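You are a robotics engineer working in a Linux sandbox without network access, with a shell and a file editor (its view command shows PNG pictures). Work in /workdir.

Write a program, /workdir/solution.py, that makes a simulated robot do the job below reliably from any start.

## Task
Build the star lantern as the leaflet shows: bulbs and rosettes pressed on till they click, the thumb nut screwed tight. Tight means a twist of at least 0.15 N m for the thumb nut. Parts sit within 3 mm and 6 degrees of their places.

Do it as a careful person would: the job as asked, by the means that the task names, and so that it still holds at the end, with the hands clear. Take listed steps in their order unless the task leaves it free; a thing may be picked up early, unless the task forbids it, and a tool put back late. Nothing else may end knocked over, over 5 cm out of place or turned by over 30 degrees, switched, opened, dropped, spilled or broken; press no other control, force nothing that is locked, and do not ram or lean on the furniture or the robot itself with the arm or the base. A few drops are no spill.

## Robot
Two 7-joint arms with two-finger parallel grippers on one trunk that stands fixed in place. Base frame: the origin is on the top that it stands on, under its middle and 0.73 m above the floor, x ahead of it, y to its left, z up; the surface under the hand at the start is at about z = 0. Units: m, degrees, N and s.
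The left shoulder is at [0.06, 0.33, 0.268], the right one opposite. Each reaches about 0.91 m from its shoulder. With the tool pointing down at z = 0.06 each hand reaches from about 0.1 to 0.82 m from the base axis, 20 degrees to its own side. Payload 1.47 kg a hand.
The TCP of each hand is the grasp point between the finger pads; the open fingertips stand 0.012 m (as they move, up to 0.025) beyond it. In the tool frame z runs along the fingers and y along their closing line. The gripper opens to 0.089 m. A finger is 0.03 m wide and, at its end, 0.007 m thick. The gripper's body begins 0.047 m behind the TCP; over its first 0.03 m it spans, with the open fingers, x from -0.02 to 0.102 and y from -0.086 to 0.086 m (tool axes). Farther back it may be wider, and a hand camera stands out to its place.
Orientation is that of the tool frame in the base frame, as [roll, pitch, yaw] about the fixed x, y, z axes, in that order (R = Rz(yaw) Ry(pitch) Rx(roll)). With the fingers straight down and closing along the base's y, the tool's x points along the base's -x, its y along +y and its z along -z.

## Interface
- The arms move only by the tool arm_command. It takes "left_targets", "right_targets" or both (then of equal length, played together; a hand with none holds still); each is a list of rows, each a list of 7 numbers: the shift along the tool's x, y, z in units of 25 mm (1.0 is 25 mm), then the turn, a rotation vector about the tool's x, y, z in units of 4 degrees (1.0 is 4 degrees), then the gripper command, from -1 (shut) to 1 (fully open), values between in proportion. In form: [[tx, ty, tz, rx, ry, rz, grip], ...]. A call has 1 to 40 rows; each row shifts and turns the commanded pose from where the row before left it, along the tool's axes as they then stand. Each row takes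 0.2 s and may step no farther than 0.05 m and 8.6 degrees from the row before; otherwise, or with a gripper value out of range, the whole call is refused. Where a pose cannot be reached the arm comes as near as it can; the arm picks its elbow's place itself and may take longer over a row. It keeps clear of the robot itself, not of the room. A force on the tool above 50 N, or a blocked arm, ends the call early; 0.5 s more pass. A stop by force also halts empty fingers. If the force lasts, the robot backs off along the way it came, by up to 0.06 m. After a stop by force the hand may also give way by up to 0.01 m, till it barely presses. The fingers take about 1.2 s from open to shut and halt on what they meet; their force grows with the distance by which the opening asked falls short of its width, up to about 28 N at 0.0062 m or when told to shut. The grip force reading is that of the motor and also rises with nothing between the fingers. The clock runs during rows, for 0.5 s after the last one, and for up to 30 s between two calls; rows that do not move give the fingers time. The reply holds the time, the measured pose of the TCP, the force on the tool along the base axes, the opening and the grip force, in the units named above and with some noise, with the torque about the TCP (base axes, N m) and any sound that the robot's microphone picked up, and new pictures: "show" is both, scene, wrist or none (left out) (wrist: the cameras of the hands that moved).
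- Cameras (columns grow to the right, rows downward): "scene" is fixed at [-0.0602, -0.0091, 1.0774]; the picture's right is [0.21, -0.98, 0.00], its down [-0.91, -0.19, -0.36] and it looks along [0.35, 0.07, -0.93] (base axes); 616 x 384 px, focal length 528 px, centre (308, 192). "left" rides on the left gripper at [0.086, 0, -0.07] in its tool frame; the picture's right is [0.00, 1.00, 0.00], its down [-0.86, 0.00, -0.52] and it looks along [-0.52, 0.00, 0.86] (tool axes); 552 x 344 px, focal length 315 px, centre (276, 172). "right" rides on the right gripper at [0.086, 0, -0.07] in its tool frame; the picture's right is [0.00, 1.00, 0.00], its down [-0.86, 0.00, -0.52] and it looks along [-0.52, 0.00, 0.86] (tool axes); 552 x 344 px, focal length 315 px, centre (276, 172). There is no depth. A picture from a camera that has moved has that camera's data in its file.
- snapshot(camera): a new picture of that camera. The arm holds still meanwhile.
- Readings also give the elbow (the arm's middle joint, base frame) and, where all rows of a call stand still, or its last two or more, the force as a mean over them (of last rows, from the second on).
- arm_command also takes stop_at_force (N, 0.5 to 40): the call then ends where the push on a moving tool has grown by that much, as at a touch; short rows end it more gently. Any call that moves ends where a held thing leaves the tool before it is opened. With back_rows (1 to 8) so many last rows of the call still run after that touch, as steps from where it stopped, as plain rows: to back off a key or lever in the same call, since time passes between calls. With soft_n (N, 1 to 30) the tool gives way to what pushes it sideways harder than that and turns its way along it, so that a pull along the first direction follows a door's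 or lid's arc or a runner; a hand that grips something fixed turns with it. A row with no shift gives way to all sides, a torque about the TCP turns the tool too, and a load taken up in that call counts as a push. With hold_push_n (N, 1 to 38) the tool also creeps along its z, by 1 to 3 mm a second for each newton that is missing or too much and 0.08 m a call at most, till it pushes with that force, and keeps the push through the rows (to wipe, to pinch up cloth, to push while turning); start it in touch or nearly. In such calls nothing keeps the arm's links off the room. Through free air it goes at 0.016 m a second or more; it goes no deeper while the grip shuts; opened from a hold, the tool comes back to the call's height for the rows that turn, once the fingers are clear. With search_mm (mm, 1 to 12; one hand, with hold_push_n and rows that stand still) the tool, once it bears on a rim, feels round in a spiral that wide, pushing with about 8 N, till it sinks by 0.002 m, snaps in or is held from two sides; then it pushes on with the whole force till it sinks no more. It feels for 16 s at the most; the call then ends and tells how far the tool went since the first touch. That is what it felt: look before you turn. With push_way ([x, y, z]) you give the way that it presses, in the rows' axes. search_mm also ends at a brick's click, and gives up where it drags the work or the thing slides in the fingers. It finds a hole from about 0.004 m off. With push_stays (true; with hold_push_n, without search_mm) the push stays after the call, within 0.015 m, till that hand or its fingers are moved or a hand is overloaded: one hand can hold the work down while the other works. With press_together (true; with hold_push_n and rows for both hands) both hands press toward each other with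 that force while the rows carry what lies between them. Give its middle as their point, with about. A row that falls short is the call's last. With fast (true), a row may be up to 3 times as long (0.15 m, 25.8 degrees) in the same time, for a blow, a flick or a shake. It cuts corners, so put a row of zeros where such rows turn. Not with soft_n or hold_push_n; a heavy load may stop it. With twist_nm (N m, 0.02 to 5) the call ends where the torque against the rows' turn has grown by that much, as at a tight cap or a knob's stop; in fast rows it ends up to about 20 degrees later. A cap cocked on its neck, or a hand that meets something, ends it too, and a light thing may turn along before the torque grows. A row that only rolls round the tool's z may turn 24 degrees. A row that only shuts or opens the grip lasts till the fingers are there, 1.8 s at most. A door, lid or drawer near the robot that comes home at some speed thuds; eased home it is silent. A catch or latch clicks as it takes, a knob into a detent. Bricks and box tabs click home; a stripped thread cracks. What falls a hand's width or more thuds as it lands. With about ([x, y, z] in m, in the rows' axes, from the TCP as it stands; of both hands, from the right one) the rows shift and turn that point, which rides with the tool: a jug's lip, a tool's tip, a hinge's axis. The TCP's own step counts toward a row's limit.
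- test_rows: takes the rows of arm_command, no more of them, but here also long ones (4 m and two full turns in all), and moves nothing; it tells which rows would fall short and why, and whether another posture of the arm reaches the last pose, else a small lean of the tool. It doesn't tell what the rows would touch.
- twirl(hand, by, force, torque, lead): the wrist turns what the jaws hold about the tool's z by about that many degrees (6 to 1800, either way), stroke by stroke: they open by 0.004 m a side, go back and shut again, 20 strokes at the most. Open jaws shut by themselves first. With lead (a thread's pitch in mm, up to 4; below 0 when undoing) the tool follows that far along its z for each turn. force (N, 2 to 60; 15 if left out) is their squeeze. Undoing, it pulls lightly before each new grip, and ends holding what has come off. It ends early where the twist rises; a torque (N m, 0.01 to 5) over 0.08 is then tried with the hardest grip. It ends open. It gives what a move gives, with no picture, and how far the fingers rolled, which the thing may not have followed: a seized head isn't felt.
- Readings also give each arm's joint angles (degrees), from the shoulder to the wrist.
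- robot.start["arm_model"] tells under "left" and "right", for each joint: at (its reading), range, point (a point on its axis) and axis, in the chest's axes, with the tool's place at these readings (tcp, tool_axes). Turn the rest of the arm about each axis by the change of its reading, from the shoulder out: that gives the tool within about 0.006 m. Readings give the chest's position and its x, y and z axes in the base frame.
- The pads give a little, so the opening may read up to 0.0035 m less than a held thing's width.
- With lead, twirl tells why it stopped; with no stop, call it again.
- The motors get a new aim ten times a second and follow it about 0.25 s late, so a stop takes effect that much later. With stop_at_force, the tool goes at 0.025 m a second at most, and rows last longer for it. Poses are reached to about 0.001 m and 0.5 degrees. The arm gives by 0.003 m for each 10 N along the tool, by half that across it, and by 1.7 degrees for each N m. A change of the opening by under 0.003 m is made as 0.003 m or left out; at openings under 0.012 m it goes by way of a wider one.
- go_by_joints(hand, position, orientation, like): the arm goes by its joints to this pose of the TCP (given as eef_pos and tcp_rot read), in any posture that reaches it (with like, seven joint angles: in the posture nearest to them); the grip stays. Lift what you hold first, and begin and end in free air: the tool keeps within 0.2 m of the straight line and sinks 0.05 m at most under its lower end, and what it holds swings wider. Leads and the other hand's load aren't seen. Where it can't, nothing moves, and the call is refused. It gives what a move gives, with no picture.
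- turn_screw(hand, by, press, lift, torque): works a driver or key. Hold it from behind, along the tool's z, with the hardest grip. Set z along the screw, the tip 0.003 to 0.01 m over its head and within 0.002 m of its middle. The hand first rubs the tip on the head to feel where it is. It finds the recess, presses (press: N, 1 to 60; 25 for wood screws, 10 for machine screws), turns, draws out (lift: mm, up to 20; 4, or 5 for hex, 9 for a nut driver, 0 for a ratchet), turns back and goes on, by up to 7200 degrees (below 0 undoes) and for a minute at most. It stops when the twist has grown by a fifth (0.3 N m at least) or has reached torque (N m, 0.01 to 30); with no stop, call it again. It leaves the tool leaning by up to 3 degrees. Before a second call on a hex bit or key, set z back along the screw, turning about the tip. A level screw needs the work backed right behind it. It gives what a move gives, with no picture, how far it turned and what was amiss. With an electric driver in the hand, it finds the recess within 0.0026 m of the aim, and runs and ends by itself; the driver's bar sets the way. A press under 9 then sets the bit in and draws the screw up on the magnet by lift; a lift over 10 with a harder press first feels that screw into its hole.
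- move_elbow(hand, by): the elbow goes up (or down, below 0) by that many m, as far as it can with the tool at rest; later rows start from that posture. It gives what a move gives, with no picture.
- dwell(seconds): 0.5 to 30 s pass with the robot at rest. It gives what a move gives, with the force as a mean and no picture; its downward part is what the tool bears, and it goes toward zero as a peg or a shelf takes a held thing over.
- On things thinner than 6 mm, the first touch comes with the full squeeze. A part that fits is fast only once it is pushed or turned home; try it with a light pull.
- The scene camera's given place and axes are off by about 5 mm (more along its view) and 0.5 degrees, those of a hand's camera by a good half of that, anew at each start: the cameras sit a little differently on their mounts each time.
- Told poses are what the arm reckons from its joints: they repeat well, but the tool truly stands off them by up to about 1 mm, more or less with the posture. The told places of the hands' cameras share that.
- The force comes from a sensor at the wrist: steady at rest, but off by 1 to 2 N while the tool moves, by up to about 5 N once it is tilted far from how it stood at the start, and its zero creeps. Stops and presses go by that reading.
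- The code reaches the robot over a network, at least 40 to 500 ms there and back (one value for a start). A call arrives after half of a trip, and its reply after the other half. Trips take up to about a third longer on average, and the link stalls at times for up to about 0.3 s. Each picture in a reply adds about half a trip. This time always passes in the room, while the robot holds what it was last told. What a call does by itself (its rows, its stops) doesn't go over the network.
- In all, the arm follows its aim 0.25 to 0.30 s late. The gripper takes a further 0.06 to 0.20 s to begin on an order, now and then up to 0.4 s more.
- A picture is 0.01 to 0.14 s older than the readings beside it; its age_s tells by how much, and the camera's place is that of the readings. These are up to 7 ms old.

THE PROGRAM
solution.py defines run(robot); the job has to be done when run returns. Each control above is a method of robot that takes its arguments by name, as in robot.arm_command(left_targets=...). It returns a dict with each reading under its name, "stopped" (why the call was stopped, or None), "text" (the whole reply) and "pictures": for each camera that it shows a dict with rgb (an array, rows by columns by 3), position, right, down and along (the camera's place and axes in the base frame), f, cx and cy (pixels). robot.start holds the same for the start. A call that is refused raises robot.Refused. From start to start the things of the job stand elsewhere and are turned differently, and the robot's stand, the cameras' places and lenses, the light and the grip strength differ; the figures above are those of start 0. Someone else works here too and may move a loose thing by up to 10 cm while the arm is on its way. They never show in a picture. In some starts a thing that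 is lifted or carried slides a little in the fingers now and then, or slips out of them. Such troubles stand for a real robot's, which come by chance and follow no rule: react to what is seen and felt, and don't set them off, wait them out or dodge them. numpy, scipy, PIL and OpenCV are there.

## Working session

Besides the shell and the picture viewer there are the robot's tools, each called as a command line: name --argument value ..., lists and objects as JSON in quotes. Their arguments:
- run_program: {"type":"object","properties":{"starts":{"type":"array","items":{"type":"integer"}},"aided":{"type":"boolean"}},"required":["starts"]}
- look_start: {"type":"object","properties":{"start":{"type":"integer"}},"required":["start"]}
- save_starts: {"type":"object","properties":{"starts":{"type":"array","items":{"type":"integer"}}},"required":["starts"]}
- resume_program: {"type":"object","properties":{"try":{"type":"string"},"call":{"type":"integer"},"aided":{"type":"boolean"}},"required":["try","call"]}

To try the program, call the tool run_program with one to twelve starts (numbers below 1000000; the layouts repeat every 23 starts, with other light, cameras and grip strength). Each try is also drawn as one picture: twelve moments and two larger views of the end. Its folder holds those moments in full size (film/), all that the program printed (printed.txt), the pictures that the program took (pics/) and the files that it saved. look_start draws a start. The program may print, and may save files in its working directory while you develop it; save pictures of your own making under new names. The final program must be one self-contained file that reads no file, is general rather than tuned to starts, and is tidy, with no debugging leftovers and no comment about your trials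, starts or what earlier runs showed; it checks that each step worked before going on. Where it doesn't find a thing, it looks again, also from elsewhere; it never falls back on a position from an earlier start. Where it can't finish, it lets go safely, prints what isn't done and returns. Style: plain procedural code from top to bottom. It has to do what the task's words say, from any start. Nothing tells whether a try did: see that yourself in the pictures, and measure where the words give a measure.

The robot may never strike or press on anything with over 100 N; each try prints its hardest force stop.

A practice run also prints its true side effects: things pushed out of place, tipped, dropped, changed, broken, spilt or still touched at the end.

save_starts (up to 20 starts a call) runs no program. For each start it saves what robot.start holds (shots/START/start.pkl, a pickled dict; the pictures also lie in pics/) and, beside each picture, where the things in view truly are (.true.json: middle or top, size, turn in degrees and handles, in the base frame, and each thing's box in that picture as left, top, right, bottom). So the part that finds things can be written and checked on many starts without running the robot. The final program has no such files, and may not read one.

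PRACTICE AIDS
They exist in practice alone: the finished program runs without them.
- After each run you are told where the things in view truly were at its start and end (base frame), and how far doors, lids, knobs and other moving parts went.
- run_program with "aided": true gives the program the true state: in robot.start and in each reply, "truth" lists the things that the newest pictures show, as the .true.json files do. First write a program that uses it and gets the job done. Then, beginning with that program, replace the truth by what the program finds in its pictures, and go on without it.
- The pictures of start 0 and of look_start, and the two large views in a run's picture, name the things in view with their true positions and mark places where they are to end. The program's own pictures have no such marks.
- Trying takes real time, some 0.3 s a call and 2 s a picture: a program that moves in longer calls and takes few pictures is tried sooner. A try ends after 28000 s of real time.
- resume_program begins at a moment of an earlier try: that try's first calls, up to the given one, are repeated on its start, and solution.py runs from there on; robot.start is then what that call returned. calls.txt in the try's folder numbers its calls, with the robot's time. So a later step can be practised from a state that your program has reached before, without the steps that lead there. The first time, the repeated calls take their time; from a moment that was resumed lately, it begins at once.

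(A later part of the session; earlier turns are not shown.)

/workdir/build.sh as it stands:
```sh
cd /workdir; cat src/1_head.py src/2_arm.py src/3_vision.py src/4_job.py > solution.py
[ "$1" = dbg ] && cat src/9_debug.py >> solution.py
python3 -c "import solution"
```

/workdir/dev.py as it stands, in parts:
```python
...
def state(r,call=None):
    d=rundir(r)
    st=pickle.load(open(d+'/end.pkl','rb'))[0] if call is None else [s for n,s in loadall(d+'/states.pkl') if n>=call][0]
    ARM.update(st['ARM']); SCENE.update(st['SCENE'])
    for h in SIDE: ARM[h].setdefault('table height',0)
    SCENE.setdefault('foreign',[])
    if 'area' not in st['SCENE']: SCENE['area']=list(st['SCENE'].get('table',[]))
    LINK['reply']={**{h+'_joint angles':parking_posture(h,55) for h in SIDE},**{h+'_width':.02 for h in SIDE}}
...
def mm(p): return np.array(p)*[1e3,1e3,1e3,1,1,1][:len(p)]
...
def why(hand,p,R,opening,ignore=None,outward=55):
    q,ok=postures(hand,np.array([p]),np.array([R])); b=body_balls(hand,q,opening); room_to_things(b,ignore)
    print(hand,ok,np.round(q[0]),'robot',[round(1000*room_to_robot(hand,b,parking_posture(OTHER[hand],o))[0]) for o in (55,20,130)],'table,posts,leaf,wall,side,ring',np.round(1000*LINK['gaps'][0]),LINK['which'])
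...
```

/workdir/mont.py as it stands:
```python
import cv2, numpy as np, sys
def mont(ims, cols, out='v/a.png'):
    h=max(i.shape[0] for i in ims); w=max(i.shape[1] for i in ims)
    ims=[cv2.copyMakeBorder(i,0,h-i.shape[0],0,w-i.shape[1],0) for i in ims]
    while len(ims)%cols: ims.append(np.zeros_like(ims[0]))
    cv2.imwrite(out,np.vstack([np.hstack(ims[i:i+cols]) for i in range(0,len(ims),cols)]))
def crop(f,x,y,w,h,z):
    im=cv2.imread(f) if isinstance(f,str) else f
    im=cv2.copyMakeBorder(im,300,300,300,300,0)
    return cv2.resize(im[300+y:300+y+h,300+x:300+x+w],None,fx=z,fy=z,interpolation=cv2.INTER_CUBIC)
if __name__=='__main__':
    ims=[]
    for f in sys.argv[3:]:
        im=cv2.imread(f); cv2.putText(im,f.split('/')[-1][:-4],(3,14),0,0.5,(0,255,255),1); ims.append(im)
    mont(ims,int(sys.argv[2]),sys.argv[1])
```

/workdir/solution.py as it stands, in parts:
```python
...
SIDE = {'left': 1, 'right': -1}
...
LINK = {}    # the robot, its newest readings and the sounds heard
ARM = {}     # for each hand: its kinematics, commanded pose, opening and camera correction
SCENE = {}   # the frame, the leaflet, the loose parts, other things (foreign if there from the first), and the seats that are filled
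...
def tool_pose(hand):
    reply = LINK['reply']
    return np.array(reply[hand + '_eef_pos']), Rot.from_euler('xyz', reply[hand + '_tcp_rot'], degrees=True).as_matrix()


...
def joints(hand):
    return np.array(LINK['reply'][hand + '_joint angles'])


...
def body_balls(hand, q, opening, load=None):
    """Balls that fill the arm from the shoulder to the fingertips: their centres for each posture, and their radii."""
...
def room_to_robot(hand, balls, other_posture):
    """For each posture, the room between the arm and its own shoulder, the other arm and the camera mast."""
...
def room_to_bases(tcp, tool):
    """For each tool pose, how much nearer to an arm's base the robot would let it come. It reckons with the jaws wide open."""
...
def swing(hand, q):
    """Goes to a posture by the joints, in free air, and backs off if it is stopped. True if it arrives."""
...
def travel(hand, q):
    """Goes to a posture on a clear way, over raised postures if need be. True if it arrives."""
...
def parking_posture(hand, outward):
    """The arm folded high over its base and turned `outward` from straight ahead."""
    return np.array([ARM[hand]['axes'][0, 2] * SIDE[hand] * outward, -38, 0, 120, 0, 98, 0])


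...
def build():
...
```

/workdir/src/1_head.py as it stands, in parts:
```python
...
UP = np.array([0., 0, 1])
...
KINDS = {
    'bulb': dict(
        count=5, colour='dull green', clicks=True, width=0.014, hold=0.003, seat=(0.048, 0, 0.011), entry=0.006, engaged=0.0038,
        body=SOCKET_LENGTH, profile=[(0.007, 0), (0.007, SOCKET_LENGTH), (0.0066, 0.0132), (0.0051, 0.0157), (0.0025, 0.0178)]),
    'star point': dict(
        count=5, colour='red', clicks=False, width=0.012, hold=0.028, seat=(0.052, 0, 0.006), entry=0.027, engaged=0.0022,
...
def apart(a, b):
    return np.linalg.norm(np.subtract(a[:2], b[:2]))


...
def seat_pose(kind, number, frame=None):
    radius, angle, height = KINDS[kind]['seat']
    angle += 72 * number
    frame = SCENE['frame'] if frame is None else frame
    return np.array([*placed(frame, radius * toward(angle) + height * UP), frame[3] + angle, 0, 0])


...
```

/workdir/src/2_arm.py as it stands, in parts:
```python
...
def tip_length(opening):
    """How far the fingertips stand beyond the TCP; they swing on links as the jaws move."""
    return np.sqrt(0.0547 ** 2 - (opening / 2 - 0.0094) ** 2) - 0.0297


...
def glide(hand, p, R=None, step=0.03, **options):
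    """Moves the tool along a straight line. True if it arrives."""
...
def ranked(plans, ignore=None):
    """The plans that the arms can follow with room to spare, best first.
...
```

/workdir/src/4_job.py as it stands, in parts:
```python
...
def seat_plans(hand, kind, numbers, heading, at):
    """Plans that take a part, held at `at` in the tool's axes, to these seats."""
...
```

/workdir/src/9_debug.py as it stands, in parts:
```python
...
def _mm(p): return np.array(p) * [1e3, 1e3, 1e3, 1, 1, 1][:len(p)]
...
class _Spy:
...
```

```bash
cd /workdir && ls runs/038_start110 runs/038_start116 && ls runs/038_start110/pics | tail -8 && tail -70 runs/038_start110/calls.txt | cut -c1-230
```

```text
runs/038_start110:
calls.txt
film
film.png
pics
printed.txt
solution.py

runs/038_start116:
calls.txt
film
film.png
pics
printed.txt
solution.py
220_right.json
220_right.png
223_right.json
223_right.png
236_right.json
236_right.png
238_right.json
238_right.png
139 237.1 s arm_command
140 241.7 s go_by_joints
141 244.3 s go_by_joints
142 244.6 s test_rows
143 246.6 s arm_command
144 250.7 s arm_command
145 252.0 s arm_command
146 254.5 s arm_command
147 257.2 s arm_command
148 259.2 s go_by_joints
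149 260.8 s go_by_joints
150 261.2 s test_rows
151 262.4 s arm_command
152 264.3 s arm_command
153 265.3 s arm_command
154 268.0 s arm_command
155 269.7 s arm_command
156 271.0 s arm_command
157 273.1 s arm_command
158 275.0 s go_by_joints
159 275.4 s test_rows
160 276.5 s arm_command
161 279.2 s arm_command
162 280.4 s arm_command
163 281.7 s arm_command
164 283.4 s arm_command
165 284.5 s arm_command
166 286.1 s arm_command
167 288.6 s arm_command
168 289.8 s arm_command
169 291.2 s arm_command
170 291.6 s test_rows
171 292.7 s arm_command
172 295.2 s arm_command
173 296.9 s arm_command
174 298.1 s arm_command
175 299.6 s arm_command
176 300.7 s arm_command
177 301.9 s arm_command
178 303.0 s arm_command
179 304.4 s arm_command
180 306.4 s arm_command
181 308.9 s arm_command
182 312.7 s go_by_joints
183 317.0 s go_by_joints
184 317.4 s test_rows
185 319.3 s arm_command
186 321.2 s arm_command
187 322.3 s arm_command
188 324.9 s arm_command
189 326.7 s arm_command
190 328.4 s arm_command
191 329.8 s arm_command
192 331.9 s arm_command
193 334.1 s arm_command
194 337.3 s go_by_joints
195 339.1 s go_by_joints
196 341.9 s go_by_joints
197 345.3 s go_by_joints
198 345.7 s test_rows
199 346.8 s arm_command
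200 348.6 s arm_command
201 349.7 s arm_command
202 352.4 s arm_command
203 354.0 s arm_command
204 355.3 s arm_command
205 357.5 s arm_command
206 484.6 s arm_command
207 485.9 s arm_command
208 488.4 s arm_command
```

View /workdir/runs/038_start110/film.png

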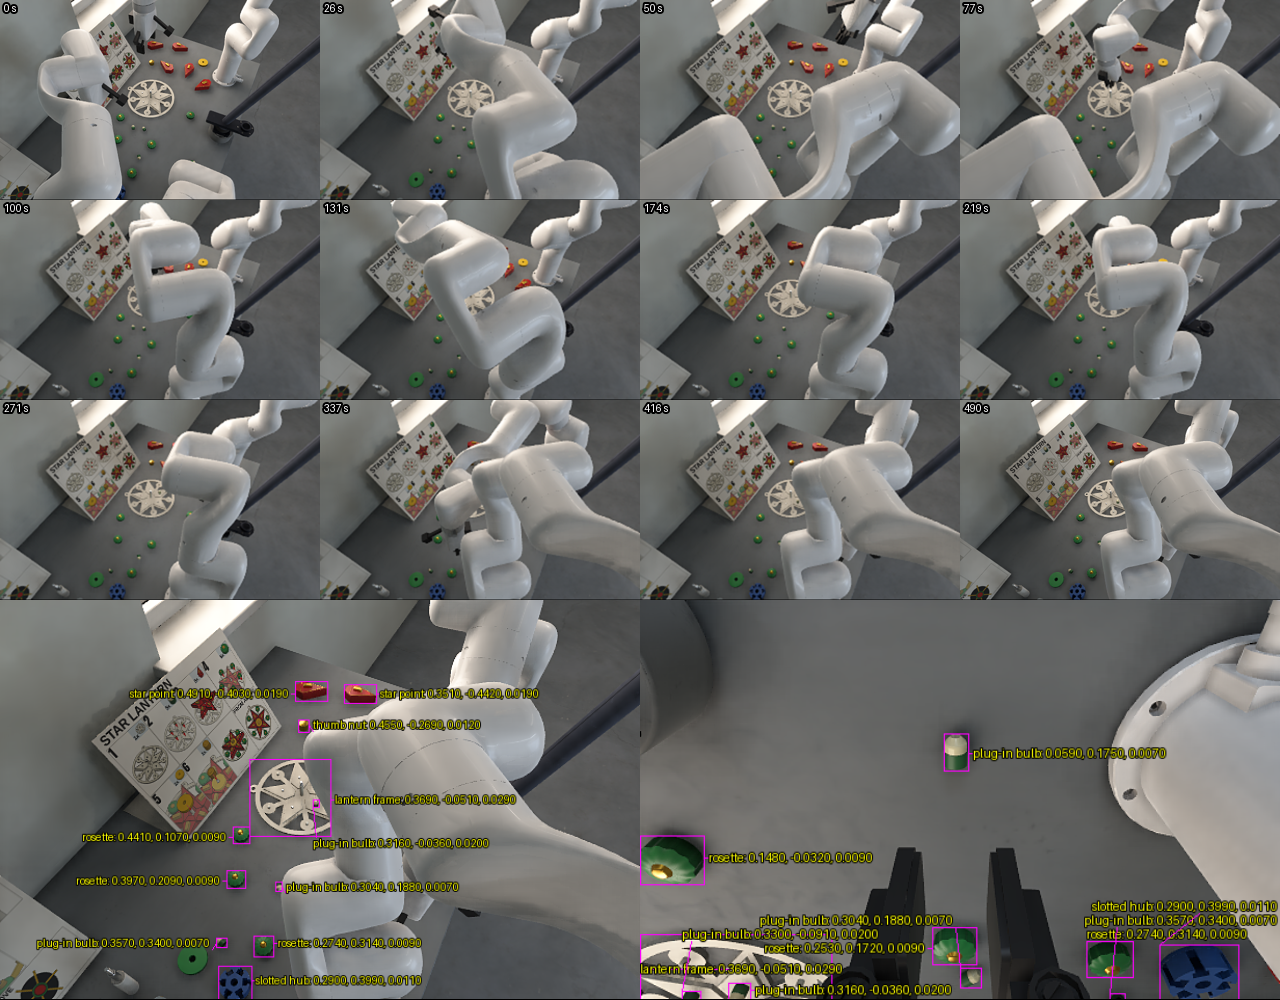

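View /workdir/runs/038_start116/film.png

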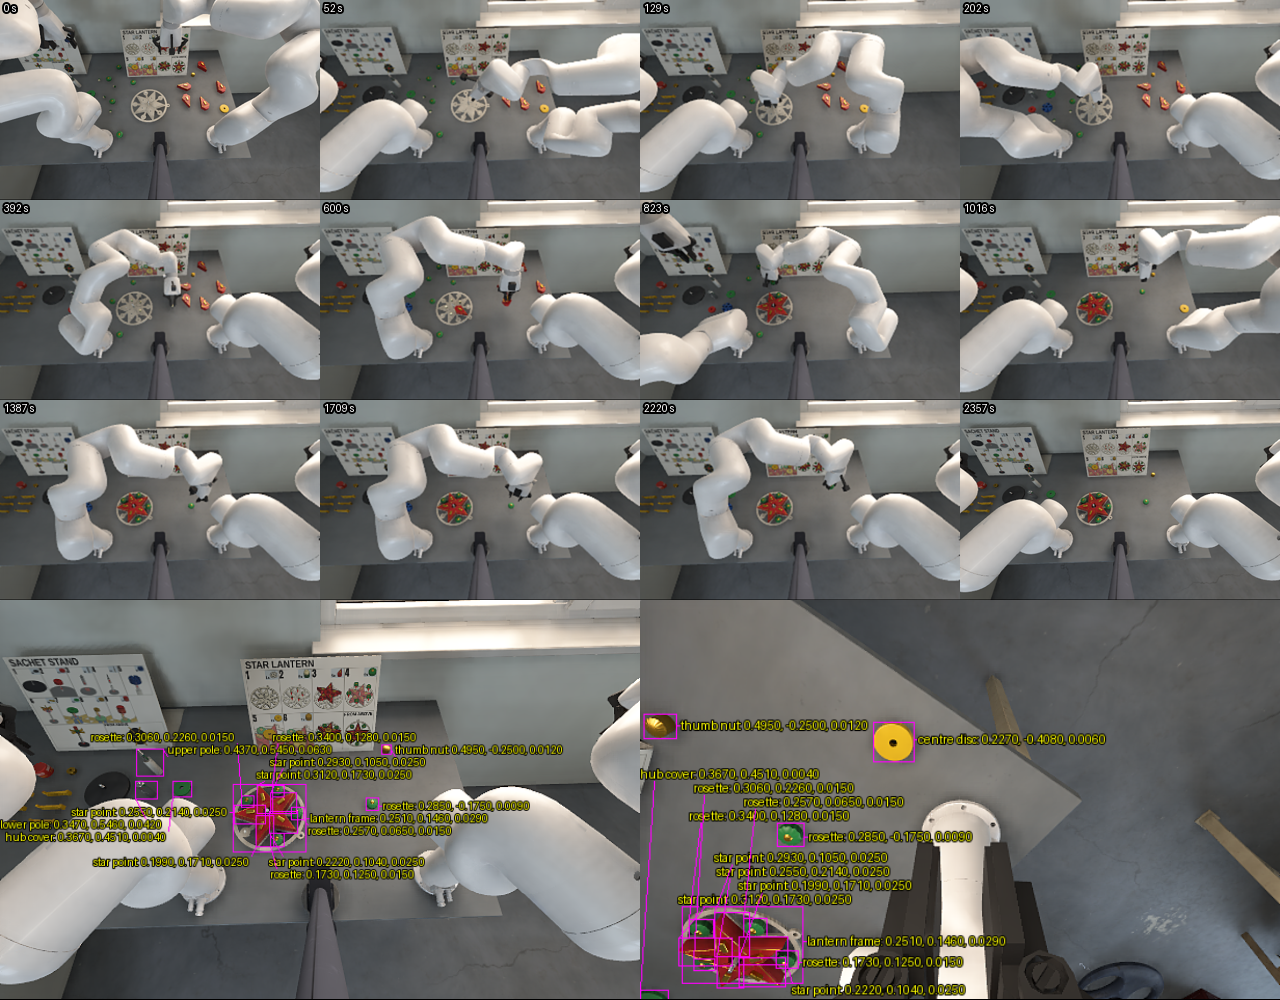

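```bash
cd /workdir && cat dev.py | head -80; cat src/9_debug.py | head -120; ls t9*.py t1??.py 2>/dev/null | tail; cat runs/038_start110/pics/238_right.json; ls runs/038_start110/pics | wc -l; wc -l runs/038_start110/calls.txt
```

```text
import pickle,zlib,glob,sys,time,json
_src=''.join(open(f'src/{f}.py').read() for f in ('1_head','2_arm','3_vision','4_job'))
_src=_src.replace("    return (np.min(gaps, 0) - radii).min(1)","    LINK['gaps']=(np.array(gaps)-radii).min(2).T; LINK['which']=(np.min(gaps,0)-radii).argmin(1)+6\n    return (np.min(gaps, 0) - radii).min(1)")
exec(_src)
from mont import mont,crop
np.set_printoptions(precision=1,suppress=True,linewidth=220)
def loadall(f):
    out=[]
    with open(f,'rb') as h:
        while True:
            try: out.append(pickle.load(h))
            except EOFError: return out
def rundir(r): return sorted(glob.glob(f'runs/*{r}'))[-1]
def state(r,call=None):
    d=rundir(r)
    st=pickle.load(open(d+'/end.pkl','rb'))[0] if call is None else [s for n,s in loadall(d+'/states.pkl') if n>=call][0]
    ARM.update(st['ARM']); SCENE.update(st['SCENE'])
    for h in SIDE: ARM[h].setdefault('table height',0)
    SCENE.setdefault('foreign',[])
    if 'area' not in st['SCENE']: SCENE['area']=list(st['SCENE'].get('table',[]))
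    LINK['reply']={**{h+'_joint angles':parking_posture(h,55) for h in SIDE},**{h+'_width':.02 for h in SIDE}}
_C={}
def raw(r,i):
    f=f'{rundir(r)}/views{i//60}.pkl'
    if f not in _C:
        if len(_C)>4: _C.clear()
        _C[f]={n:(h,z) for n,h,z in loadall(f)}
    h,z=_C[f][i]; return h,pickle.loads(zlib.decompress(z))
def getview(r,i):
    h,x=raw(r,i); LINK['reply']=x
    if '_st' in x: ARM[h]['load'],SCENE['filled'],fr=x['_st']; SCENE['frame']=SCENE['frame'] if fr is None else fr
    else: ARM[h]['load']=None
    v=make_view(h,x); v['id']=i; return v
def fits(r): return pickle.load(open(rundir(r)+'/end.pkl','rb'))[1]
def pic(r,i):
    h,x=raw(r,i); im=x['pictures'][h]['rgb'][...,::-1].copy(); cv2.putText(im,str(i),(3,14),0,.5,(0,255,255),1); return im
def mm(p): return np.array(p)*[1e3,1e3,1e3,1,1,1][:len(p)]
def overlay(v,kind,pose,size=330,reach=3,pad=1.5,label=''):
    G=[(project(v,placed(pose,P)),*find_edges(v,c,project(v,placed(pose,P)),N,reach)) for c,P,N in outline(v,kind,pose)]
    U,E,f,vis=[np.concatenate(x) for x in zip(*G)]
    m=(U.max(0)+U.min(0))/2; w=int(min(np.ptp(U,axis=0).max()*pad,560)); o=np.clip((m-w/2).astype(int),-290,[552,344]); Z=size/w
    im=(255*np.clip(v['rgb'][...,::-1]/255.,0,1)**.7).astype('u1'); im[cv2.morphologyEx(v['free'],cv2.MORPH_GRADIENT,np.ones((2,2)))>0]=(0,128,255)
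    im=crop(im,*o,w,w,Z)
    for u in U: cv2.circle(im,tuple(np.round((u-o+.5)*Z-.5).astype(int).tolist()),1,(255,255,0),-1)
    for u in E[f]: cv2.circle(im,tuple(np.round((u-o+.5)*Z-.5).astype(int).tolist()),1,(255,0,255),-1)
    cv2.putText(im,label,(3,14),0,.5,(0,255,255),1)
    return im
def why(hand,p,R,opening,ignore=None,outward=55):
    q,ok=postures(hand,np.array([p]),np.array([R])); b=body_balls(hand,q,opening); room_to_things(b,ignore)
    print(hand,ok,np.round(q[0]),'robot',[round(1000*room_to_robot(hand,b,parking_posture(OTHER[hand],o))[0]) for o in (55,20,130)],'table,posts,leaf,wall,side,ring',np.round(1000*LINK['gaps'][0]),LINK['which'])
def picview(run,n,width=.014):
    f=glob.glob('runs/%s/pics/%s_*.json'%(run,str(n).zfill(3)))[0]; h=f[:-5].split('_')[-1]
    j=json.load(open(f)); j['rgb']=cv2.imread(f[:-4]+'png')[...,::-1]
    R=Rot.from_matrix(np.array([j['right'],j['down'],j['along']]).T@np.array([[0,1,0],[-.857,0,-.516],[-.516,0,.857]])); p=np.array(j['position'])-R.apply(CAMERA_AT)
    x={'pictures':{h:j},h+'_eef_pos':p,h+'_tcp_rot':R.as_euler('xyz',degrees=True),h+'_width':width}; LINK['reply']={**LINK.get('reply',{}),**x}
    return make_view(h,x)
def picnums(run): return sorted({int(f.split('/')[-1].split('_')[0]) for f in glob.glob('runs/%s/pics/*.json'%run)})


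# ======== development wrappers
import pickle as _pk, time as _tm, traceback as _tb, zlib as _zl
np.set_printoptions(precision=1, suppress=True, linewidth=250)
_LIMIT = [2600]; _LOG = []; _N = [0, 0]; _FITS = []
def _log(*a):
    if not _LOG: _LOG.append(open('log.txt', 'w'))
    print('%4d %6.1f' % (_N[0], LINK['reply']['time']), *a, file=_LOG[0], flush=True)
def _mm(p): return np.array(p) * [1e3, 1e3, 1e3, 1, 1, 1][:len(p)]
def _wrap(name, before=None, after=None):
    if name not in globals(): return
    f = globals()[name]
    def g(*a, **k):
        if before: before(*a, **k)
        r = f(*a, **k)
        if after: after(r, *a, **k)
        return r
    globals()[name] = g
class _Spy:
    def __init__(s, r): s.r = r; s.start = r.start; s.Refused = r.Refused
    def __getattr__(s, name):
        def call(**k):
            try: r = getattr(s.r, name)(**k)
            except s.Refused as e:
                _log('    REFUSED', name, k.get('hand'), np.round(k.get('like', 0)), e); raise
            _N[0] += 1
            if r.get('time', 0) > _LIMIT[0]: raise KeyError('too long')
            h = k.get('hand') or ('left' if 'left_targets' in k else 'right')
            if 'time' not in r:
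                if 'every row' not in r['text']: _log('    ', name, r['text'])
                return r
            extra = [l for l in r['text'].split('\n') if not l.startswith(('time', 'left_', 'right_', 'chest', 'left joints', 'right joints'))]
            o = {a: b for a, b in k.items() if 'targets' not in a and a not in ('hand', 'position', 'orientation', 'like')}
            q = np.round(r[h + '_joint angles']).astype(int) if name == 'go_by_joints' else ''
            if name == 'go_by_joints' and np.abs(q - k['like']).max() > 8: q = (q, 'LIKE', np.round(k['like']))
            _log('    .', name[:5], h[0], _mm(r[h + '_eef_pos']), 'F', r[h + '_contact_force'], ('M', r[h + '_moment'][2]) if name == 'twirl' or 'twist_nm' in k else '', 'w', round(1000 * r[h + '_width'], 1), q, o or '', ' | '.join(extra).replace('the force on the tool changed by as much as was asked; the commanded pose now lies on the row\'s line, as far along as the tool got', 'touch'))
            return r
        return call
def _view(v, hand, reply):
    _N[1] += 1; v['id'] = _N[1]
    r = {k: x for k, x in reply.items() if k != 'text'}; r['_st'] = ARM[hand]['load'], list(SCENE['filled']), SCENE['frame']
    with open('views%d.pkl' % (_N[1] // 60), 'ab') as f: _pk.dump((v['id'], hand, _zl.compress(_pk.dumps(r), 1)), f)
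    _log('   view', v['id'], hand)
def _fit(r, views, kind, guess, doubt, *a, **k):
    _log('   fit', kind, [v['id'] for v in views], _mm(r[0]), 'moved', _mm(r[0] - guess), 'share %.2f' % r[1])
    _FITS.append(([v['id'] for v in views], kind, guess.copy(), doubt, r[0].copy(), r[1]))
def _parts(*a, **k): _log('  loose', ' '.join('%s%s(%.0f,%.0f,y%.0f)c%.1f' % (p['kind'][:3], '-' * int(lying(p['pose'])), *_mm(p['pose'])[[0, 1, 3]], p['credit']) for p in SCENE['loose']), 'others', np.round(np.array(SCENE['others']) * 1000).astype(int).tolist())
def _state():
    return dict(ARM=ARM, SCENE={**SCENE, 'loose': [{**p, 'seen': None} for p in SCENE['loose']]})
def _pick(part, *a, **k):
    _log('PICK', part['kind'], _mm(part['pose']))
    with open('states.pkl', 'ab') as f: _pk.dump((_N[0], _state()), f)
_wrap('make_view', after=_view); _wrap('fit', after=_fit)
_wrap('get_bearings', after=lambda r: (_parts(), _log('  frame', _mm(SCENE['frame']), 'leaflet', _mm(SCENE['leaflet']), [_mm(a['camera fix']) for a in ARM.values()])))
_wrap('pick', _pick, lambda r, *a, **k: _log('  picked', r, _mm(ARM[r]['load']['at']) if r and ARM[r]['load'] else 'FAILED') or (r or _parts()))
_wrap('ranked', after=lambda r, plans, *a, **k: _log('   ranked', len(plans), '->', len(r), [(p['hand'][0], round(float(p['cost']), 2), p.get('heading'), p.get('tilt')) for p in r[:1]]))
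for _n in ('stand_up', 'put_on', 'set_down', 'tighten', 'press_home', 'inspect', 'survey_views', 'refind_frame', 'touch_top'):
    _wrap(_n, lambda *a, _n=_n, **k: _log(_n.upper(), *[x for x in a if isinstance(x, (str, int))]), lambda r, *a, _n=_n, **k: _log('  end', _n, '' if _n == 'survey_views' else r))
_wrap('turn_frame', after=lambda r: _log('  heading %.1f' % (wrap(5 * (SCENE['frame'][3] - SCENE['leaflet'][3])) / 5)))
_wrap('short_of_seat', after=lambda r, h, n: _log('   short %.1f' % (1000 * r), _mm(load_pose(h) - seat_pose(ARM[h]['load']['kind'], n))[:2]))
_wrap('roll', after=lambda r, h, *a, **k: _log('      M', r[h + '_moment'], r[h + '_tcp_rot']))
_CNT = []
def _many(*a):
    _CNT.append(1)
    if len(_CNT) > 14: raise KeyError('too many refinds')
_wrap('refind_frame', _many)
def _shows(r, view, kind, pose, *a):
    e = (draw(np.zeros_like(view['free']), *[project(view, placed(pose, piece)) for piece in pieces(kind)], kind == 'bulb') == 1) * view['free']
    _log('   shows', kind, view['id'], r, '%.2f' % (np.sum(e * view[KINDS[kind]['colour']]) / max(e.sum(), 1)), int(e.sum()))
_wrap('shows', after=_shows)
_wrap('match_stray', after=lambda r, vs, k, c: _log('  STRAY', k, [v['id'] for v in vs], _mm(c), _mm(r[0]), 'lean %.0f score %.2f' % (np.degrees(np.arccos(turned(*r[0][3:])[2, 2])), r[1])))
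_wrap('rescue', lambda k, s: _pick(dict(kind='RESCUE', pose=s)), lambda r, *a: _log('  end rescue', r))
_wrap('search', lambda k: _log('SEARCH', k, SCENE['lost']))
_wrap('secure', lambda h, k, n: _log('MOUNTED?', k, n))
_wrap('tighten', lambda *a: _pick(dict(kind='TIGHTEN', pose=np.zeros(6))))
_run = run
def run(robot):
    try: _run(_Spy(robot))
    except Exception: _log(_tb.format_exc()); print(_tb.format_exc().split('\n')[-2][:80])
    _pk.dump((_state(), _FITS), open('end.pkl', 'wb'))
    print('filled', len(SCENE['filled']), 'cpu %.0f' % _tm.process_time())
t9.py
t90.py
{"position": [-0.0366, 0.1761, 0.1172], "right": [-0.0004, 1.0, -0.0038], "down": [0.8183, 0.0025, 0.5749], "along": [0.5749, -0.0029, -0.8183], "f": 315.1, "cx": 276.0, "cy": 172.0, "age_s": 0.024}92
208 runs/038_start110/calls.txt
```

```bash
cd /workdir && bash build.sh dbg && echo "_LIMIT[0] = 1250" >> solution.py && python3 -c "import solution" && cat sm.sh lg.sh
```

```text
# short summary of a log
grep -E 'DROP|STRAY|PICK|picked|SET_DOWN|PUT_ON|REFIND|SURVEY|short|heard|end press|end tight|Error:|REFUSED|fall short|left the|stopped' runs/*$1/log.txt | grep -v -E ': touch$|TIGHTEN' | sed -E 's/( \| )?stops so far: [0-9]+, the hardest at [0-9]+ N//; s/head pan, tilt: [^]]*\]//; s/ +/ /g; s/^ ?([0-9]+) [0-9.]+ /\1 /; s/^([0-9]+) PICK (...)[a-z ]* \[ ?(-?[0-9]+)[.0-9]* (-?[0-9]+).*/| \1 \2(\3,\4)/; s/^[0-9]+ picked None.*/FAIL/; s/^[0-9]+ picked (.).*/\1/; s/^[0-9]+ STRAY.*(lean.*)/\1/; s/^[0-9]+ DROP.*/DROP/; s/^([0-9]+) REFUSED.*/refused/; s/^[0-9]+ SET_DOWN.*/dn/; s/^[0-9]+ PUT_ON.*/on/; s/^[0-9]+ short ([-0-9.]*).*/s\1/; s/.*search_mm.*heard: snap.*/srch+snap/; s/.*search_mm.*/srch/; s/.*would fall short.*/unreach/; s/^([0-9]+) .*left the tool.*/SLIP@\1/;  s/.*torque grew.*/seat/; s/^([0-9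]+) .*(stopped.*)/\1 \2/; s/.*, ([-0-9]*)\.[0-9]\] .*heard: (.*)/\2\1/; s/^[0-9]+ end [a-z_]* //; s/^[0-9]+ REFIND.*/REFIND/; s/^[0-9]+ SURVEY_VIEWS/SURVEY/' | uniq | grep -v '^True$' | cut -c1-140 | tr '\n' ' ' | sed -E 's/on s[0-9.]* /on /g' | cut -c1-${2:-2200}; echo
# log between calls
awk -v a=$2 -v b=$3 '$1+0>=a && $1+0<=b' runs/*$1/log.txt | grep -v loose | sed -E "s/(\| )?stops so far: [0-9]+, the hardest at [0-9]+ N//; s/head pan, tilt: [^]]*\]//; s/ +/ /g; s/\{'show': 'wrist'\}//; s/^ ?([0-9]+) [0-9.]+/\1/; s/\. arm_c //" | uniq | cut -c1-${4:-190}
```

run_program --starts '[110,116]'

```text
start 110: the program ran to its end; ended at 1252 s after 698 calls; force stops 0; side effects: none; picture: runs/039_start110/film.png
truly, at the start (base frame, m): lantern frame middle [0.369, -0.054, 0.029], turned -94.0 degrees; star point middle [0.491, -0.403, 0.019], turned -158.0 degrees; star point middle [0.249, -0.288, 0.019], turned 91.0 degrees; star point middle [0.149, -0.219, 0.019], turned 52.0 degrees; star point middle [0.369, -0.269, 0.019], turned -23.0 degrees; star point middle [0.351, -0.442, 0.019], turned -176.0 degrees; centre disc middle [0.194, -0.385, 0.006], turned 20.0 degrees; rosette middle [0.274, 0.314, 0.009], turned -171.0 degrees; plug-in bulb middle [0.316, 0.118, 0.007], turned -40.0 degrees; rosette middle [0.253, 0.172, 0.009], turned -56.0 degrees; plug-in bulb middle [0.364, 0.13, 0.007], turned -61.0 degrees; rosette middle [0.441, 0.107, 0.009], turned 20.0 degrees; plug-in bulb middle [0.357, 0.34, 0.007], turned -11.0 degrees; rosette middle [0.148, -0.032, 0.009], turned 173.0 degrees; plug-in bulb middle [0.277, 0.245, 0.007], turned 125.0 degrees; rosette middle [0.397, 0.209, 0.009], turned -93.0 degrees
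truly, at the end (base frame, m): lantern frame middle [0.364, -0.055, 0.029], turned -75.0 degrees; star point middle [0.299, -0.035, 0.025], turned 158.0 degrees; star point middle [0.388, -0.109, 0.025], turned -57.0 degrees; star point middle [0.414, -0.042, 0.025], turned 14.0 degrees; star point middle [0.317, -0.104, 0.025], turned -130.0 degrees; star point middle [0.359, 0.003, 0.025], turned 87.0 degrees; centre disc middle [0.356, -0.057, 0.04], turned 45.0 degrees; rosette middle [0.437, -0.09, 0.015], turned 104.0 degrees; rosette middle [0.308, 0.017, 0.015], turned -99.0 degrees; rosette middle [0.27, -0.079, 0.015], turned 24.0 degrees; rosette middle [0.411, 0.011, 0.015], turned 13.0 degrees; rosette middle [0.35, -0.145, 0.015], turned 159.0 degrees; lantern leaflet middle [0.624, -0.044, 0.133], turned -94.0 degrees; hub cover middle [0.39, 0.391, 0.004], turned -94.0 degrees; slotted hub middle [0.29, 0.399, 0.011], turned -94.0 degrees
KeyError: 'too long'
filled 16 cpu 73

start 116: the program ran to its end; ended at 1147 s after 800 calls; force stops 0; side effects: none; picture: runs/039_start116/film.png
truly, at the start (base frame, m): lantern frame middle [0.272, 0.054, 0.029], turned 176.0 degrees; star point middle [0.285, -0.182, 0.019], turned -167.0 degrees; star point middle [0.267, -0.282, 0.019], turned 18.0 degrees; star point middle [0.384, -0.414, 0.019], turned 16.0 degrees; star point middle [0.394, -0.173, 0.019], turned 82.0 degrees; star point middle [0.559, -0.329, 0.019], turned -152.0 degrees; centre disc middle [0.227, -0.408, 0.006], turned -76.0 degrees; rosette middle [0.306, 0.299, 0.009], turned 98.0 degrees; rosette middle [0.09, 0.23, 0.009], turned 75.0 degrees; plug-in bulb middle [0.419, 0.3, 0.007], turned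 76.0 degrees; rosette middle [0.448, 0.173, 0.009], turned 41.0 degrees; plug-in bulb middle [0.478, 0.413, 0.007], turned 174.0 degrees; rosette middle [0.59, 0.286, 0.009], turned 123.0 degrees; rosette middle [0.485, 0.347, 0.009], turned 44.0 degrees; thumb nut middle [0.495, -0.25, 0.012], turned 106.0 degrees; lantern leaflet middle [0.594, 0.004, 0.133], turned -90.0 degrees
truly, at the end (base frame, m): lantern frame middle [0.293, 0.119, 0.029], turned 146.0 degrees; star point middle [0.264, 0.076, 0.025], turned -124.0 degrees; star point middle [0.355, 0.146, 0.025], turned 19.0 degrees; star point middle [0.24, 0.143, 0.025], turned 164.0 degrees; star point middle [0.296, 0.187, 0.025], turned 91.0 degrees; star point middle [0.334, 0.078, 0.025], turned -52.0 degrees; centre disc middle [0.298, 0.126, 0.039], turned -83.0 degrees; rosette middle [0.244, 0.196, 0.015], turned 121.0 degrees; rosette middle [0.215, 0.097, 0.015], turned 155.0 degrees; rosette middle [0.3, 0.038, 0.015], turned 118.0 degrees; rosette middle [0.348, 0.199, 0.015], turned 43.0 degrees; rosette middle [0.382, 0.101, 0.015], turned 28.0 degrees; thumb nut middle [0.298, 0.126, 0.057], turned 99.0 degrees; lower pole middle [0.347, 0.546, 0.042], turned -90.0 degrees; upper pole middle [0.437, 0.545, 0.063], turned -90.0 degrees; hub cover middle [0.367, 0.451, 0.004], turned -90.0 degrees
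The thumb nut is tight: 0.26 N m after 6.11 turns.
The lantern is built; 10 clicks were heard.
filled 17 cpu 67
```

```bash
cd /workdir && bash sm.sh 039_start110 1500; grep -c REFUSED runs/039_start110/log.txt; grep REFUSED runs/*/log.txt | sed -E 's/^runs.([^/]*)\/log.txt: *[0-9]+ +[0-9.]+ +REFUSED/\1/; s/\[[^]]*\]//' | sed -E 's/[0-9]+\.[0-9]+/N/g' | cut -d' ' -f2- | cut -c1-260 | sort | uniq -c | sort -rn | head -20
```

```text
SURVEY 0 REFIND | 76 bul(346,339) FAIL | 80 bul(310,124) l dn | 96 bul(120,-130) l on s3.1 snap26 | 130 bul(358,137) l dn | 147 bul(120,-130) l on s2.5 snap23 | 180 bul(282,238) r dn | 197 bul(345,140) r dn | 214 bul(150,95) r on s2.5 snap22 | 247 bul(78,175) l dn | 267 bul(330,125) l dn | 284 bul(120,-130) l on snap2 s0.2 s1.1 | 306 bul(347,342) FAIL | 310 bul(347,341) l dn | 326 bul(330,125) l dn | 343 bul(120,-130) l on snap1 s0.0 s-0.1 | 369 sta(141,-226) l dn | 385 sta(165,-130) l on s4.9 s5.6 dn | 410 sta(165,-130) l on s1.5 | 430 sta(248,-297) l dn | 446 sta(180,-145) l on s1.6 | 467 sta(363,-267) l on s1.0 | 488 sta(501,-403) r on s1.7 | 511 sta(361,-445) r on s1.1 | 536 ros(252,173) r on s3.5 snap8 | 558 ros(274,314) r on s8.8 s8.7 snap8 s1.7 s1.8 | 583 ros(442,107) r on s3.1 snap10 | 605 ros(396,208) r on s2.9 snap8 | 627 ros(149,-31) l on s6.9 s3.5 snap8 | 655 cen(192,-385) l dn | 672 cen(390,215) l on s1.1 | 697 thu(454,-267) KeyError: 'too long' 

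0
     67 go_by_joints left  it found no way there; nothing moved
     50 go_by_joints right  it found no way there; nothing moved
     17 go_by_joints it found no way there; nothing moved
```

```bash
cd /workdir && cat > mkres.py <<'E'
# python3 mkres.py RUN CALL exfile : solution = dbg build + embedded state of RUN at CALL + experiment
import sys,pickle,base64,zlib,subprocess
from dev import *
subprocess.run('bash build.sh dbg',shell=True)
state(sys.argv[1],int(sys.argv[2]))
blob=base64.b64encode(zlib.compress(pickle.dumps((ARM,SCENE)))).decode()
open('solution.py','a').write('\nimport base64\n_ST=_pk.loads(_zl.decompress(base64.b64decode("%s")))\n'%blob+open(sys.argv[3]).read())
E
cat > ex17.py <<'E'
def run(robot):
    robot=_Spy(robot); LINK.update(robot=robot, reply=robot.start, clicks=0)
    ARM.update(_ST[0]); SCENE.update(_ST[1])
    for h in SIDE:
        ARM[h].update(aim=tool_pose(h), load=None, opening=0 if h=='right' else LINK['reply'][h+'_width'])
        print(h, joints(h), _mm(tool_pose(h)[0]), LINK['reply'][h+'_tcp_rot'])
    p,R=tool_pose('right')
    print('room to bases', room_to_bases(p[None],R[None]))
    b=body_balls('right',joints('right'),.014); print('room robot',room_to_robot('right',b,joints('left')))
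    print('travel left', travel('left',parking_posture('left',130)))
    q=joints('right'); q2=q+np.array([10*ARM['right']['axes'][0,2]*-1,0,0,0,0,0,0])
    print('swing small', swing('right',q2), _mm(tool_pose('right')[0]))
    print('travel right', travel('right',parking_posture('right',0)))
E
python3 mkres.py 039_start110 247 ex17.py
```

```text
(no output)
```

resume_program --try "038_start110" --call 205

```text
start 110: the program ran to its end; ended at 358 s after 1 calls; force stops 0; side effects: star bulb0 is still touched; picture: runs/040_start110/film.png
truly, at the start (base frame, m): lantern frame middle [0.369, -0.054, 0.029], turned -94.0 degrees; star point middle [0.491, -0.403, 0.019], turned -158.0 degrees; star point middle [0.249, -0.288, 0.019], turned 91.0 degrees; star point middle [0.149, -0.219, 0.019], turned 52.0 degrees; star point middle [0.369, -0.269, 0.019], turned -23.0 degrees; star point middle [0.351, -0.442, 0.019], turned -176.0 degrees; centre disc middle [0.194, -0.385, 0.006], turned 20.0 degrees; rosette middle [0.274, 0.314, 0.009], turned -171.0 degrees; plug-in bulb middle [0.316, 0.118, 0.007], turned -40.0 degrees; rosette middle [0.253, 0.172, 0.009], turned -56.0 degrees; plug-in bulb middle [0.364, 0.13, 0.007], turned -61.0 degrees; rosette middle [0.441, 0.107, 0.009], turned 20.0 degrees; plug-in bulb middle [0.357, 0.34, 0.007], turned -11.0 degrees; rosette middle [0.148, -0.032, 0.009], turned 173.0 degrees; plug-in bulb middle [0.277, 0.245, 0.007], turned 125.0 degrees; rosette middle [0.397, 0.209, 0.009], turned -93.0 degrees
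truly, at the end (base frame, m): lantern frame middle [0.369, -0.051, 0.029], turned -76.0 degrees; star point middle [0.491, -0.403, 0.019], turned -158.0 degrees; star point middle [0.351, -0.442, 0.019], turned -176.0 degrees; plug-in bulb middle [0.058, 0.176, 0.121], turned -88.0 degrees; rosette middle [0.274, 0.314, 0.009], turned -171.0 degrees; plug-in bulb middle [0.316, -0.036, 0.02], turned 50.0 degrees; rosette middle [0.253, 0.172, 0.009], turned -56.0 degrees; plug-in bulb middle [0.33, -0.091, 0.02], turned 72.0 degrees; rosette middle [0.441, 0.107, 0.009], turned 20.0 degrees; plug-in bulb middle [0.357, 0.34, 0.007], turned -11.0 degrees; rosette middle [0.148, -0.032, 0.009], turned 173.0 degrees; plug-in bulb middle [0.304, 0.188, 0.007], turned 38.0 degrees; rosette middle [0.397, 0.209, 0.009], turned -93.0 degrees; thumb nut middle [0.455, -0.269, 0.012], turned 82.0 degrees; slotted hub middle [0.29, 0.399, 0.011], turned -94.0 degrees; hub cover middle [0.39, 0.391, 0.004], turned -94.0 degrees
left [-125.4  -38.    -2.6  119.9   -1.8   98.1    2.2] [-110.7  533.3  408.9] [-179.9, 0.1, 129.9]
right [ 88.8  12.9   4.1 116.1  -6.3  51.4 -82.9] [ 48.4 175.9 139.7] [-179.9, 4.0, 179.8]
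room to bases [0.]
room robot [0.]
travel left True
swing small False [ 48.4 175.9 139.7]
travel right False
```

```bash
cd /workdir && cat > ex17.py <<'E'
def run(robot):
    robot=_Spy(robot); LINK.update(robot=robot, reply=robot.start, clicks=0)
    ARM.update(_ST[0]); SCENE.update(_ST[1])
    for h in SIDE:
        ARM[h].update(aim=tool_pose(h), load=None, opening=0 if h=='right' else LINK['reply'][h+'_width'])
    for i in range(10):
        p,R=tool_pose('right')
        b=body_balls('right',joints('right'),.014)
        print(_mm(p),'bases', 1000*room_to_bases(p[None],R[None]),'robot',1000*room_to_robot('right',b,joints('left')))
        q=joints('right'); q2=q+np.array([10*ARM['right']['axes'][0,2]*-1,0,0,0,0,0,0])
        if swing('right',q2): print('ok'); break
        glide('right',p+[0,-.004,0])
E
python3 mkres.py 039_start110 247 ex17.py
```

```text
(no output)
```

resume_program --try "038_start110" --call 205

```text
start 110: the program ran to its end; ended at 372 s after 17 calls; force stops 0; side effects: star bulb0 is still touched; picture: runs/041_start110/film.png
truly, at the start (base frame, m): lantern frame middle [0.369, -0.054, 0.029], turned -94.0 degrees; star point middle [0.491, -0.403, 0.019], turned -158.0 degrees; star point middle [0.249, -0.288, 0.019], turned 91.0 degrees; star point middle [0.149, -0.219, 0.019], turned 52.0 degrees; star point middle [0.369, -0.269, 0.019], turned -23.0 degrees; star point middle [0.351, -0.442, 0.019], turned -176.0 degrees; centre disc middle [0.194, -0.385, 0.006], turned 20.0 degrees; rosette middle [0.274, 0.314, 0.009], turned -171.0 degrees; plug-in bulb middle [0.316, 0.118, 0.007], turned -40.0 degrees; rosette middle [0.253, 0.172, 0.009], turned -56.0 degrees; plug-in bulb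 middle [0.364, 0.13, 0.007], turned -61.0 degrees; rosette middle [0.441, 0.107, 0.009], turned 20.0 degrees; plug-in bulb middle [0.357, 0.34, 0.007], turned -11.0 degrees; rosette middle [0.148, -0.032, 0.009], turned 173.0 degrees; plug-in bulb middle [0.277, 0.245, 0.007], turned 125.0 degrees; rosette middle [0.397, 0.209, 0.009], turned -93.0 degrees
truly, at the end (base frame, m): lantern frame middle [0.369, -0.051, 0.029], turned -76.0 degrees; star point middle [0.491, -0.403, 0.019], turned -158.0 degrees; star point middle [0.149, -0.219, 0.019], turned 52.0 degrees; star point middle [0.351, -0.442, 0.019], turned -176.0 degrees; plug-in bulb middle [0.143, 0.141, 0.12], turned -144.0 degrees; rosette middle [0.274, 0.314, 0.009], turned -171.0 degrees; plug-in bulb middle [0.316, -0.036, 0.02], turned 50.0 degrees; rosette middle [0.253, 0.172, 0.009], turned -56.0 degrees; plug-in bulb middle [0.33, -0.091, 0.02], turned 72.0 degrees; rosette middle [0.441, 0.107, 0.009], turned 20.0 degrees; plug-in bulb middle [0.357, 0.34, 0.007], turned -11.0 degrees; rosette middle [0.148, -0.032, 0.009], turned 173.0 degrees; plug-in bulb middle [0.304, 0.188, 0.007], turned 38.0 degrees; rosette middle [0.397, 0.209, 0.009], turned -93.0 degrees; thumb nut middle [0.455, -0.269, 0.012], turned 82.0 degrees; slotted hub middle [0.29, 0.399, 0.011], turned -94.0 degrees
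[ 48.4 175.9 139.7] bases [11.6] robot [10.5]
[ 48.7 172.9 139.9] bases [14.6] robot [11.7]
[ 49.1 169.3 139.9] bases [18.] robot [10.]
[ 49.3 166.1 139.6] bases [21.1] robot [8.4]
[ 49.6 162.5 139.6] bases [24.6] robot [6.8]
[ 49.7 158.7 139.4] bases [28.3] robot [4.9]
[ 49.6 155.3 139.2] bases [31.7] robot [2.8]
[ 49.9 151.5 139.1] bases [35.4] robot [1.7]
[ 50.1 148.  139.3] bases [38.8] robot [0.3]
ok
```

```bash
cd /workdir && cat > t91.py <<'E'
from dev import *
state('039_start116')
print(mm(SCENE['frame']),mm(SCENE['leaflet']),[mm(ARM[h]['points'][0]) for h in SIDE])
SCENE['frame'][:2]=[.256,.153]; SCENE['frame'][3]-=.7
for h in SIDE: ARM[h]['load']=None
for n in range(5): print(n,mm(seat_pose('rosette',n)))
SCENE['filled']=[f for f in SCENE['filled'] if f[0] in('bulb','star point')]
kind='rosette'; at=(KINDS[kind]['hold'] + tip_length(KINDS[kind]['width'])) * UP
for n in range(5):
  for h in SIDE:
    r=ranked(seat_plans(h,kind,[n],0,at),(kind,n))
    print(n,h,[(p['side'],round(float(p['cost']),1)) for p in r])
n=int(np.argmin([apart(seat_pose(kind,n),[.202,.223]) for n in range(5)]))
for h in SIDE:
  for pl in seat_plans(h,kind,[n],0,at):
    if pl['side'] in (81,90,99,261,270,279):
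      print(pl['side'],end=' '); why(h,*pl['poses'][1],pl['opening'],(kind,n)); print('    bases',[1000*room_to_bases(p[None],R[None]) for p,R in pl['poses']])
E
python3 t91.py; awk '$1>=640 && $1<=760' runs/038_start116/calls.txt | awk '{printf "%s:%s:%s ",$1,$2,substr($4,1,3)}'; wc -l runs/038_start116/calls.txt
```

```text
[297.8 125.9  -0.  236.    0.    0. ] [496.9   3.8   0.    0.    0.    0. ] [array([ 59.9, 330.1, 268.1]), array([  59.9, -329.9,  268.1])]
0 [257.9  65.    6.  271.3   0.    0. ]
1 [340.3 127.7   6.  343.3   0.    0. ]
2 [306.1 225.3   6.  415.3   0.    0. ]
3 [202.7 223.    6.  487.3   0.    0. ]
4 [172.9 124.    6.  559.3   0.    0. ]
0 left [(0, 1.7), (180, 1.7), (9, 2.6), (351, 2.6), (171, 2.6), (189, 2.7)]
0 right [(180, 1.6), (0, 1.8), (171, 2.5), (189, 2.5), (9, 2.6), (351, 3.1)]
1 left [(0, 1.6), (180, 2.2), (351, 2.5), (9, 2.5), (189, 2.7), (171, 3.6)]
1 right [(180, 1.6), (0, 1.6), (171, 2.5), (9, 2.5), (351, 2.5), (189, 2.5)]
2 left [(0, 2.1), (180, 2.2), (351, 3.0), (9, 3.0), (189, 3.0), (171, 3.1)]
2 right [(0, 1.6), (9, 2.5), (351, 2.5), (180, 2.6), (171, 3.0)]
3 left []
3 right []
4 left [(180, 2.5), (0, 2.5), (351, 3.3), (171, 3.3), (189, 3.4), (9, 3.4)]
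4 right [(180, 1.7), (0, 1.7), (171, 2.6), (189, 2.6), (351, 2.6), (9, 2.6)]
81 left [False] [  37.  -51.    0.  176.    0.   42. -115.] robot [47, 47, 47] table,posts,leaf,wall,side,ring [140.  59. 231. 360. 128.] [46]
    bases [array([38.5]), array([25.7])]
90 left [False] [  37.  -51.    0.  176.    0.   42. -106.] robot [47, 47, 47] table,posts,leaf,wall,side,ring [140.  57. 229. 354. 128.] [46]
    bases [array([33.9]), array([21.6])]
99 left [False] [ 37. -51.   0. 176.   0.  42. -97.] robot [47, 47, 47] table,posts,leaf,wall,side,ring [140.  56. 228. 348. 128.] [46]
    bases [array([31.3]), array([19.6])]
261 left [False] [ 37. -51.   0. 176.   0.  42.  65.] robot [47, 47, 47] table,posts,leaf,wall,side,ring [140.  58. 222. 304. 128.] [39]
    bases [array([38.5]), array([25.7])]
270 left [False] [ 37. -51.   0. 176.   0.  42.  74.] robot [47, 47, 47] table,posts,leaf,wall,side,ring [140.  57. 227. 311. 128.] [39]
    bases [array([33.9]), array([21.6])]
279 left [False] [ 37. -51.   0. 176.   0.  42.  83.] robot [47, 47, 47] table,posts,leaf,wall,side,ring [140.  56. 228. 320. 128.] [39]
    bases [array([31.3]), array([19.6])]
81 right [ True] [  76.   34.   -0.  104.   -0.   42. -133.] robot [-13, -8, 11] table,posts,leaf,wall,side,ring [ 46.  -3. 235. 409.  34.] [35]
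    bases [array([38.5]), array([25.7])]
90 right [ True] [  76.   34.   -0.  104.   -0.   42. -142.] robot [-13, -8, 11] table,posts,leaf,wall,side,ring [ 46.  -2. 233. 407.  34.] [31]
    bases [array([33.9]), array([21.6])]
99 right [ True] [  76.   34.   -0.  104.   -0.   42. -151.] robot [-13, -8, 11] table,posts,leaf,wall,side,ring [ 46.  -3. 231. 402.  34.] [31]
    bases [array([31.3]), array([19.6])]
261 right [ True] [ 76.  34.  -0. 104.  -0.  42.  47.] robot [-13, -8, 11] table,posts,leaf,wall,side,ring [ 46.  -3. 216. 355.  34.] [30]
    bases [array([38.5]), array([25.7])]
270 right [ True] [ 76.  34.  -0. 104.  -0.  42.  38.] robot [-13, -8, 11] table,posts,leaf,wall,side,ring [ 46.  -2. 225. 363.  34.] [34]
    bases [array([33.9]), array([21.6])]
279 right [ True] [ 76.  34.  -0. 104.  -0.  42.  29.] robot [-13, -8, 11] table,posts,leaf,wall,side,ring [ 46.  -3. 231. 372.  34.] [34]
    bases [array([31.3]), array([19.6])]
640:921.6:arm 641:922.9:arm 642:923.7:arm 643:925.9:arm 644:927.3:arm 645:928.3:arm 646:930.1:arm 647:931.9:go_ 648:932.0:tes 649:932.8:arm 650:935.1:arm 651:935.9:arm 652:936.8:arm 653:938.2:arm 654:939.0:arm 655:939.9:arm 656:940.9:arm 657:942.1:arm 658:944.3:arm 659:946.5:arm 660:948.8:go_ 661:951.3:go_ 662:951.4:tes 663:952.2:arm 664:953.6:arm 665:954.4:arm 666:956.7:arm 667:958.1:arm 668:959.1:arm 669:960.9:arm 670:963.9:go_ 671:965.6:go_ 672:968.0:go_ 673:968.1:tes 674:969.7:arm 675:973.4:arm 676:974.6:arm 677:976.8:arm 678:979.1:arm 679:980.4:go_ 680:980.5:tes 681:981.3:arm 682:982.6:arm 683:983.4:arm 684:985.5:arm 685:986.9:arm 686:987.9:arm 687:989.7:arm 688:991.5:go_ 689:991.6:tes 690:993.4:arm 691:997.2:arm 692:998.2:arm 693:1000.4:arm 694:1001.9:arm 695:1003.4:go_ 696:1003.5:tes 697:1004.3:arm 698:1008.6:go_ 699:1008.7:tes 700:1009.5:arm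 701:1012.1:go_ 702:1012.2:tes 703:1013.0:arm 704:1015.5:go_ 705:1015.6:tes 706:1016.4:arm 707:1019.2:go_ 708:1019.3:tes 709:1020.1:arm 710:1022.5:arm 711:1026.2:go_ 712:1030.0:go_ 713:1030.1:tes 714:1031.7:arm 715:1038.2:arm 716:1039.3:go_ 717:1039.4:tes 718:1041.2:arm 719:1043.2:arm 720:1044.6:arm 721:1045.6:arm 722:1047.4:arm 723:1048.6:arm 724:1050.4:go_ 725:1050.5:tes 726:1052.3:arm 727:1055.3:arm 728:1056.5:arm 729:1058.7:arm 730:1060.9:arm 731:1061.0:tes 732:1061.8:arm 733:1063.1:arm 734:1063.9:arm 735:1066.0:arm 736:1067.4:arm 737:1068.4:arm 738:1070.2:arm 739:1071.2:tes 740:1073.0:arm 741:1076.7:arm 742:1077.9:arm 743:1080.1:arm 744:1081.8:arm 745:1081.9:tes 746:1082.9:arm 747:1084.2:arm 748:1085.0:arm 749:1087.1:arm 750:1088.5:arm 751:1089.5:arm 752:1091.3:arm 753:1092.3:tes 754:1094.1:arm 755:1097.7:arm 756:1099.4:arm 757:1101.6:arm 758:1103.2:arm 759:1104.6:go_ 760:1104.7:tes 1539 runs/038_start116/calls.txt
```

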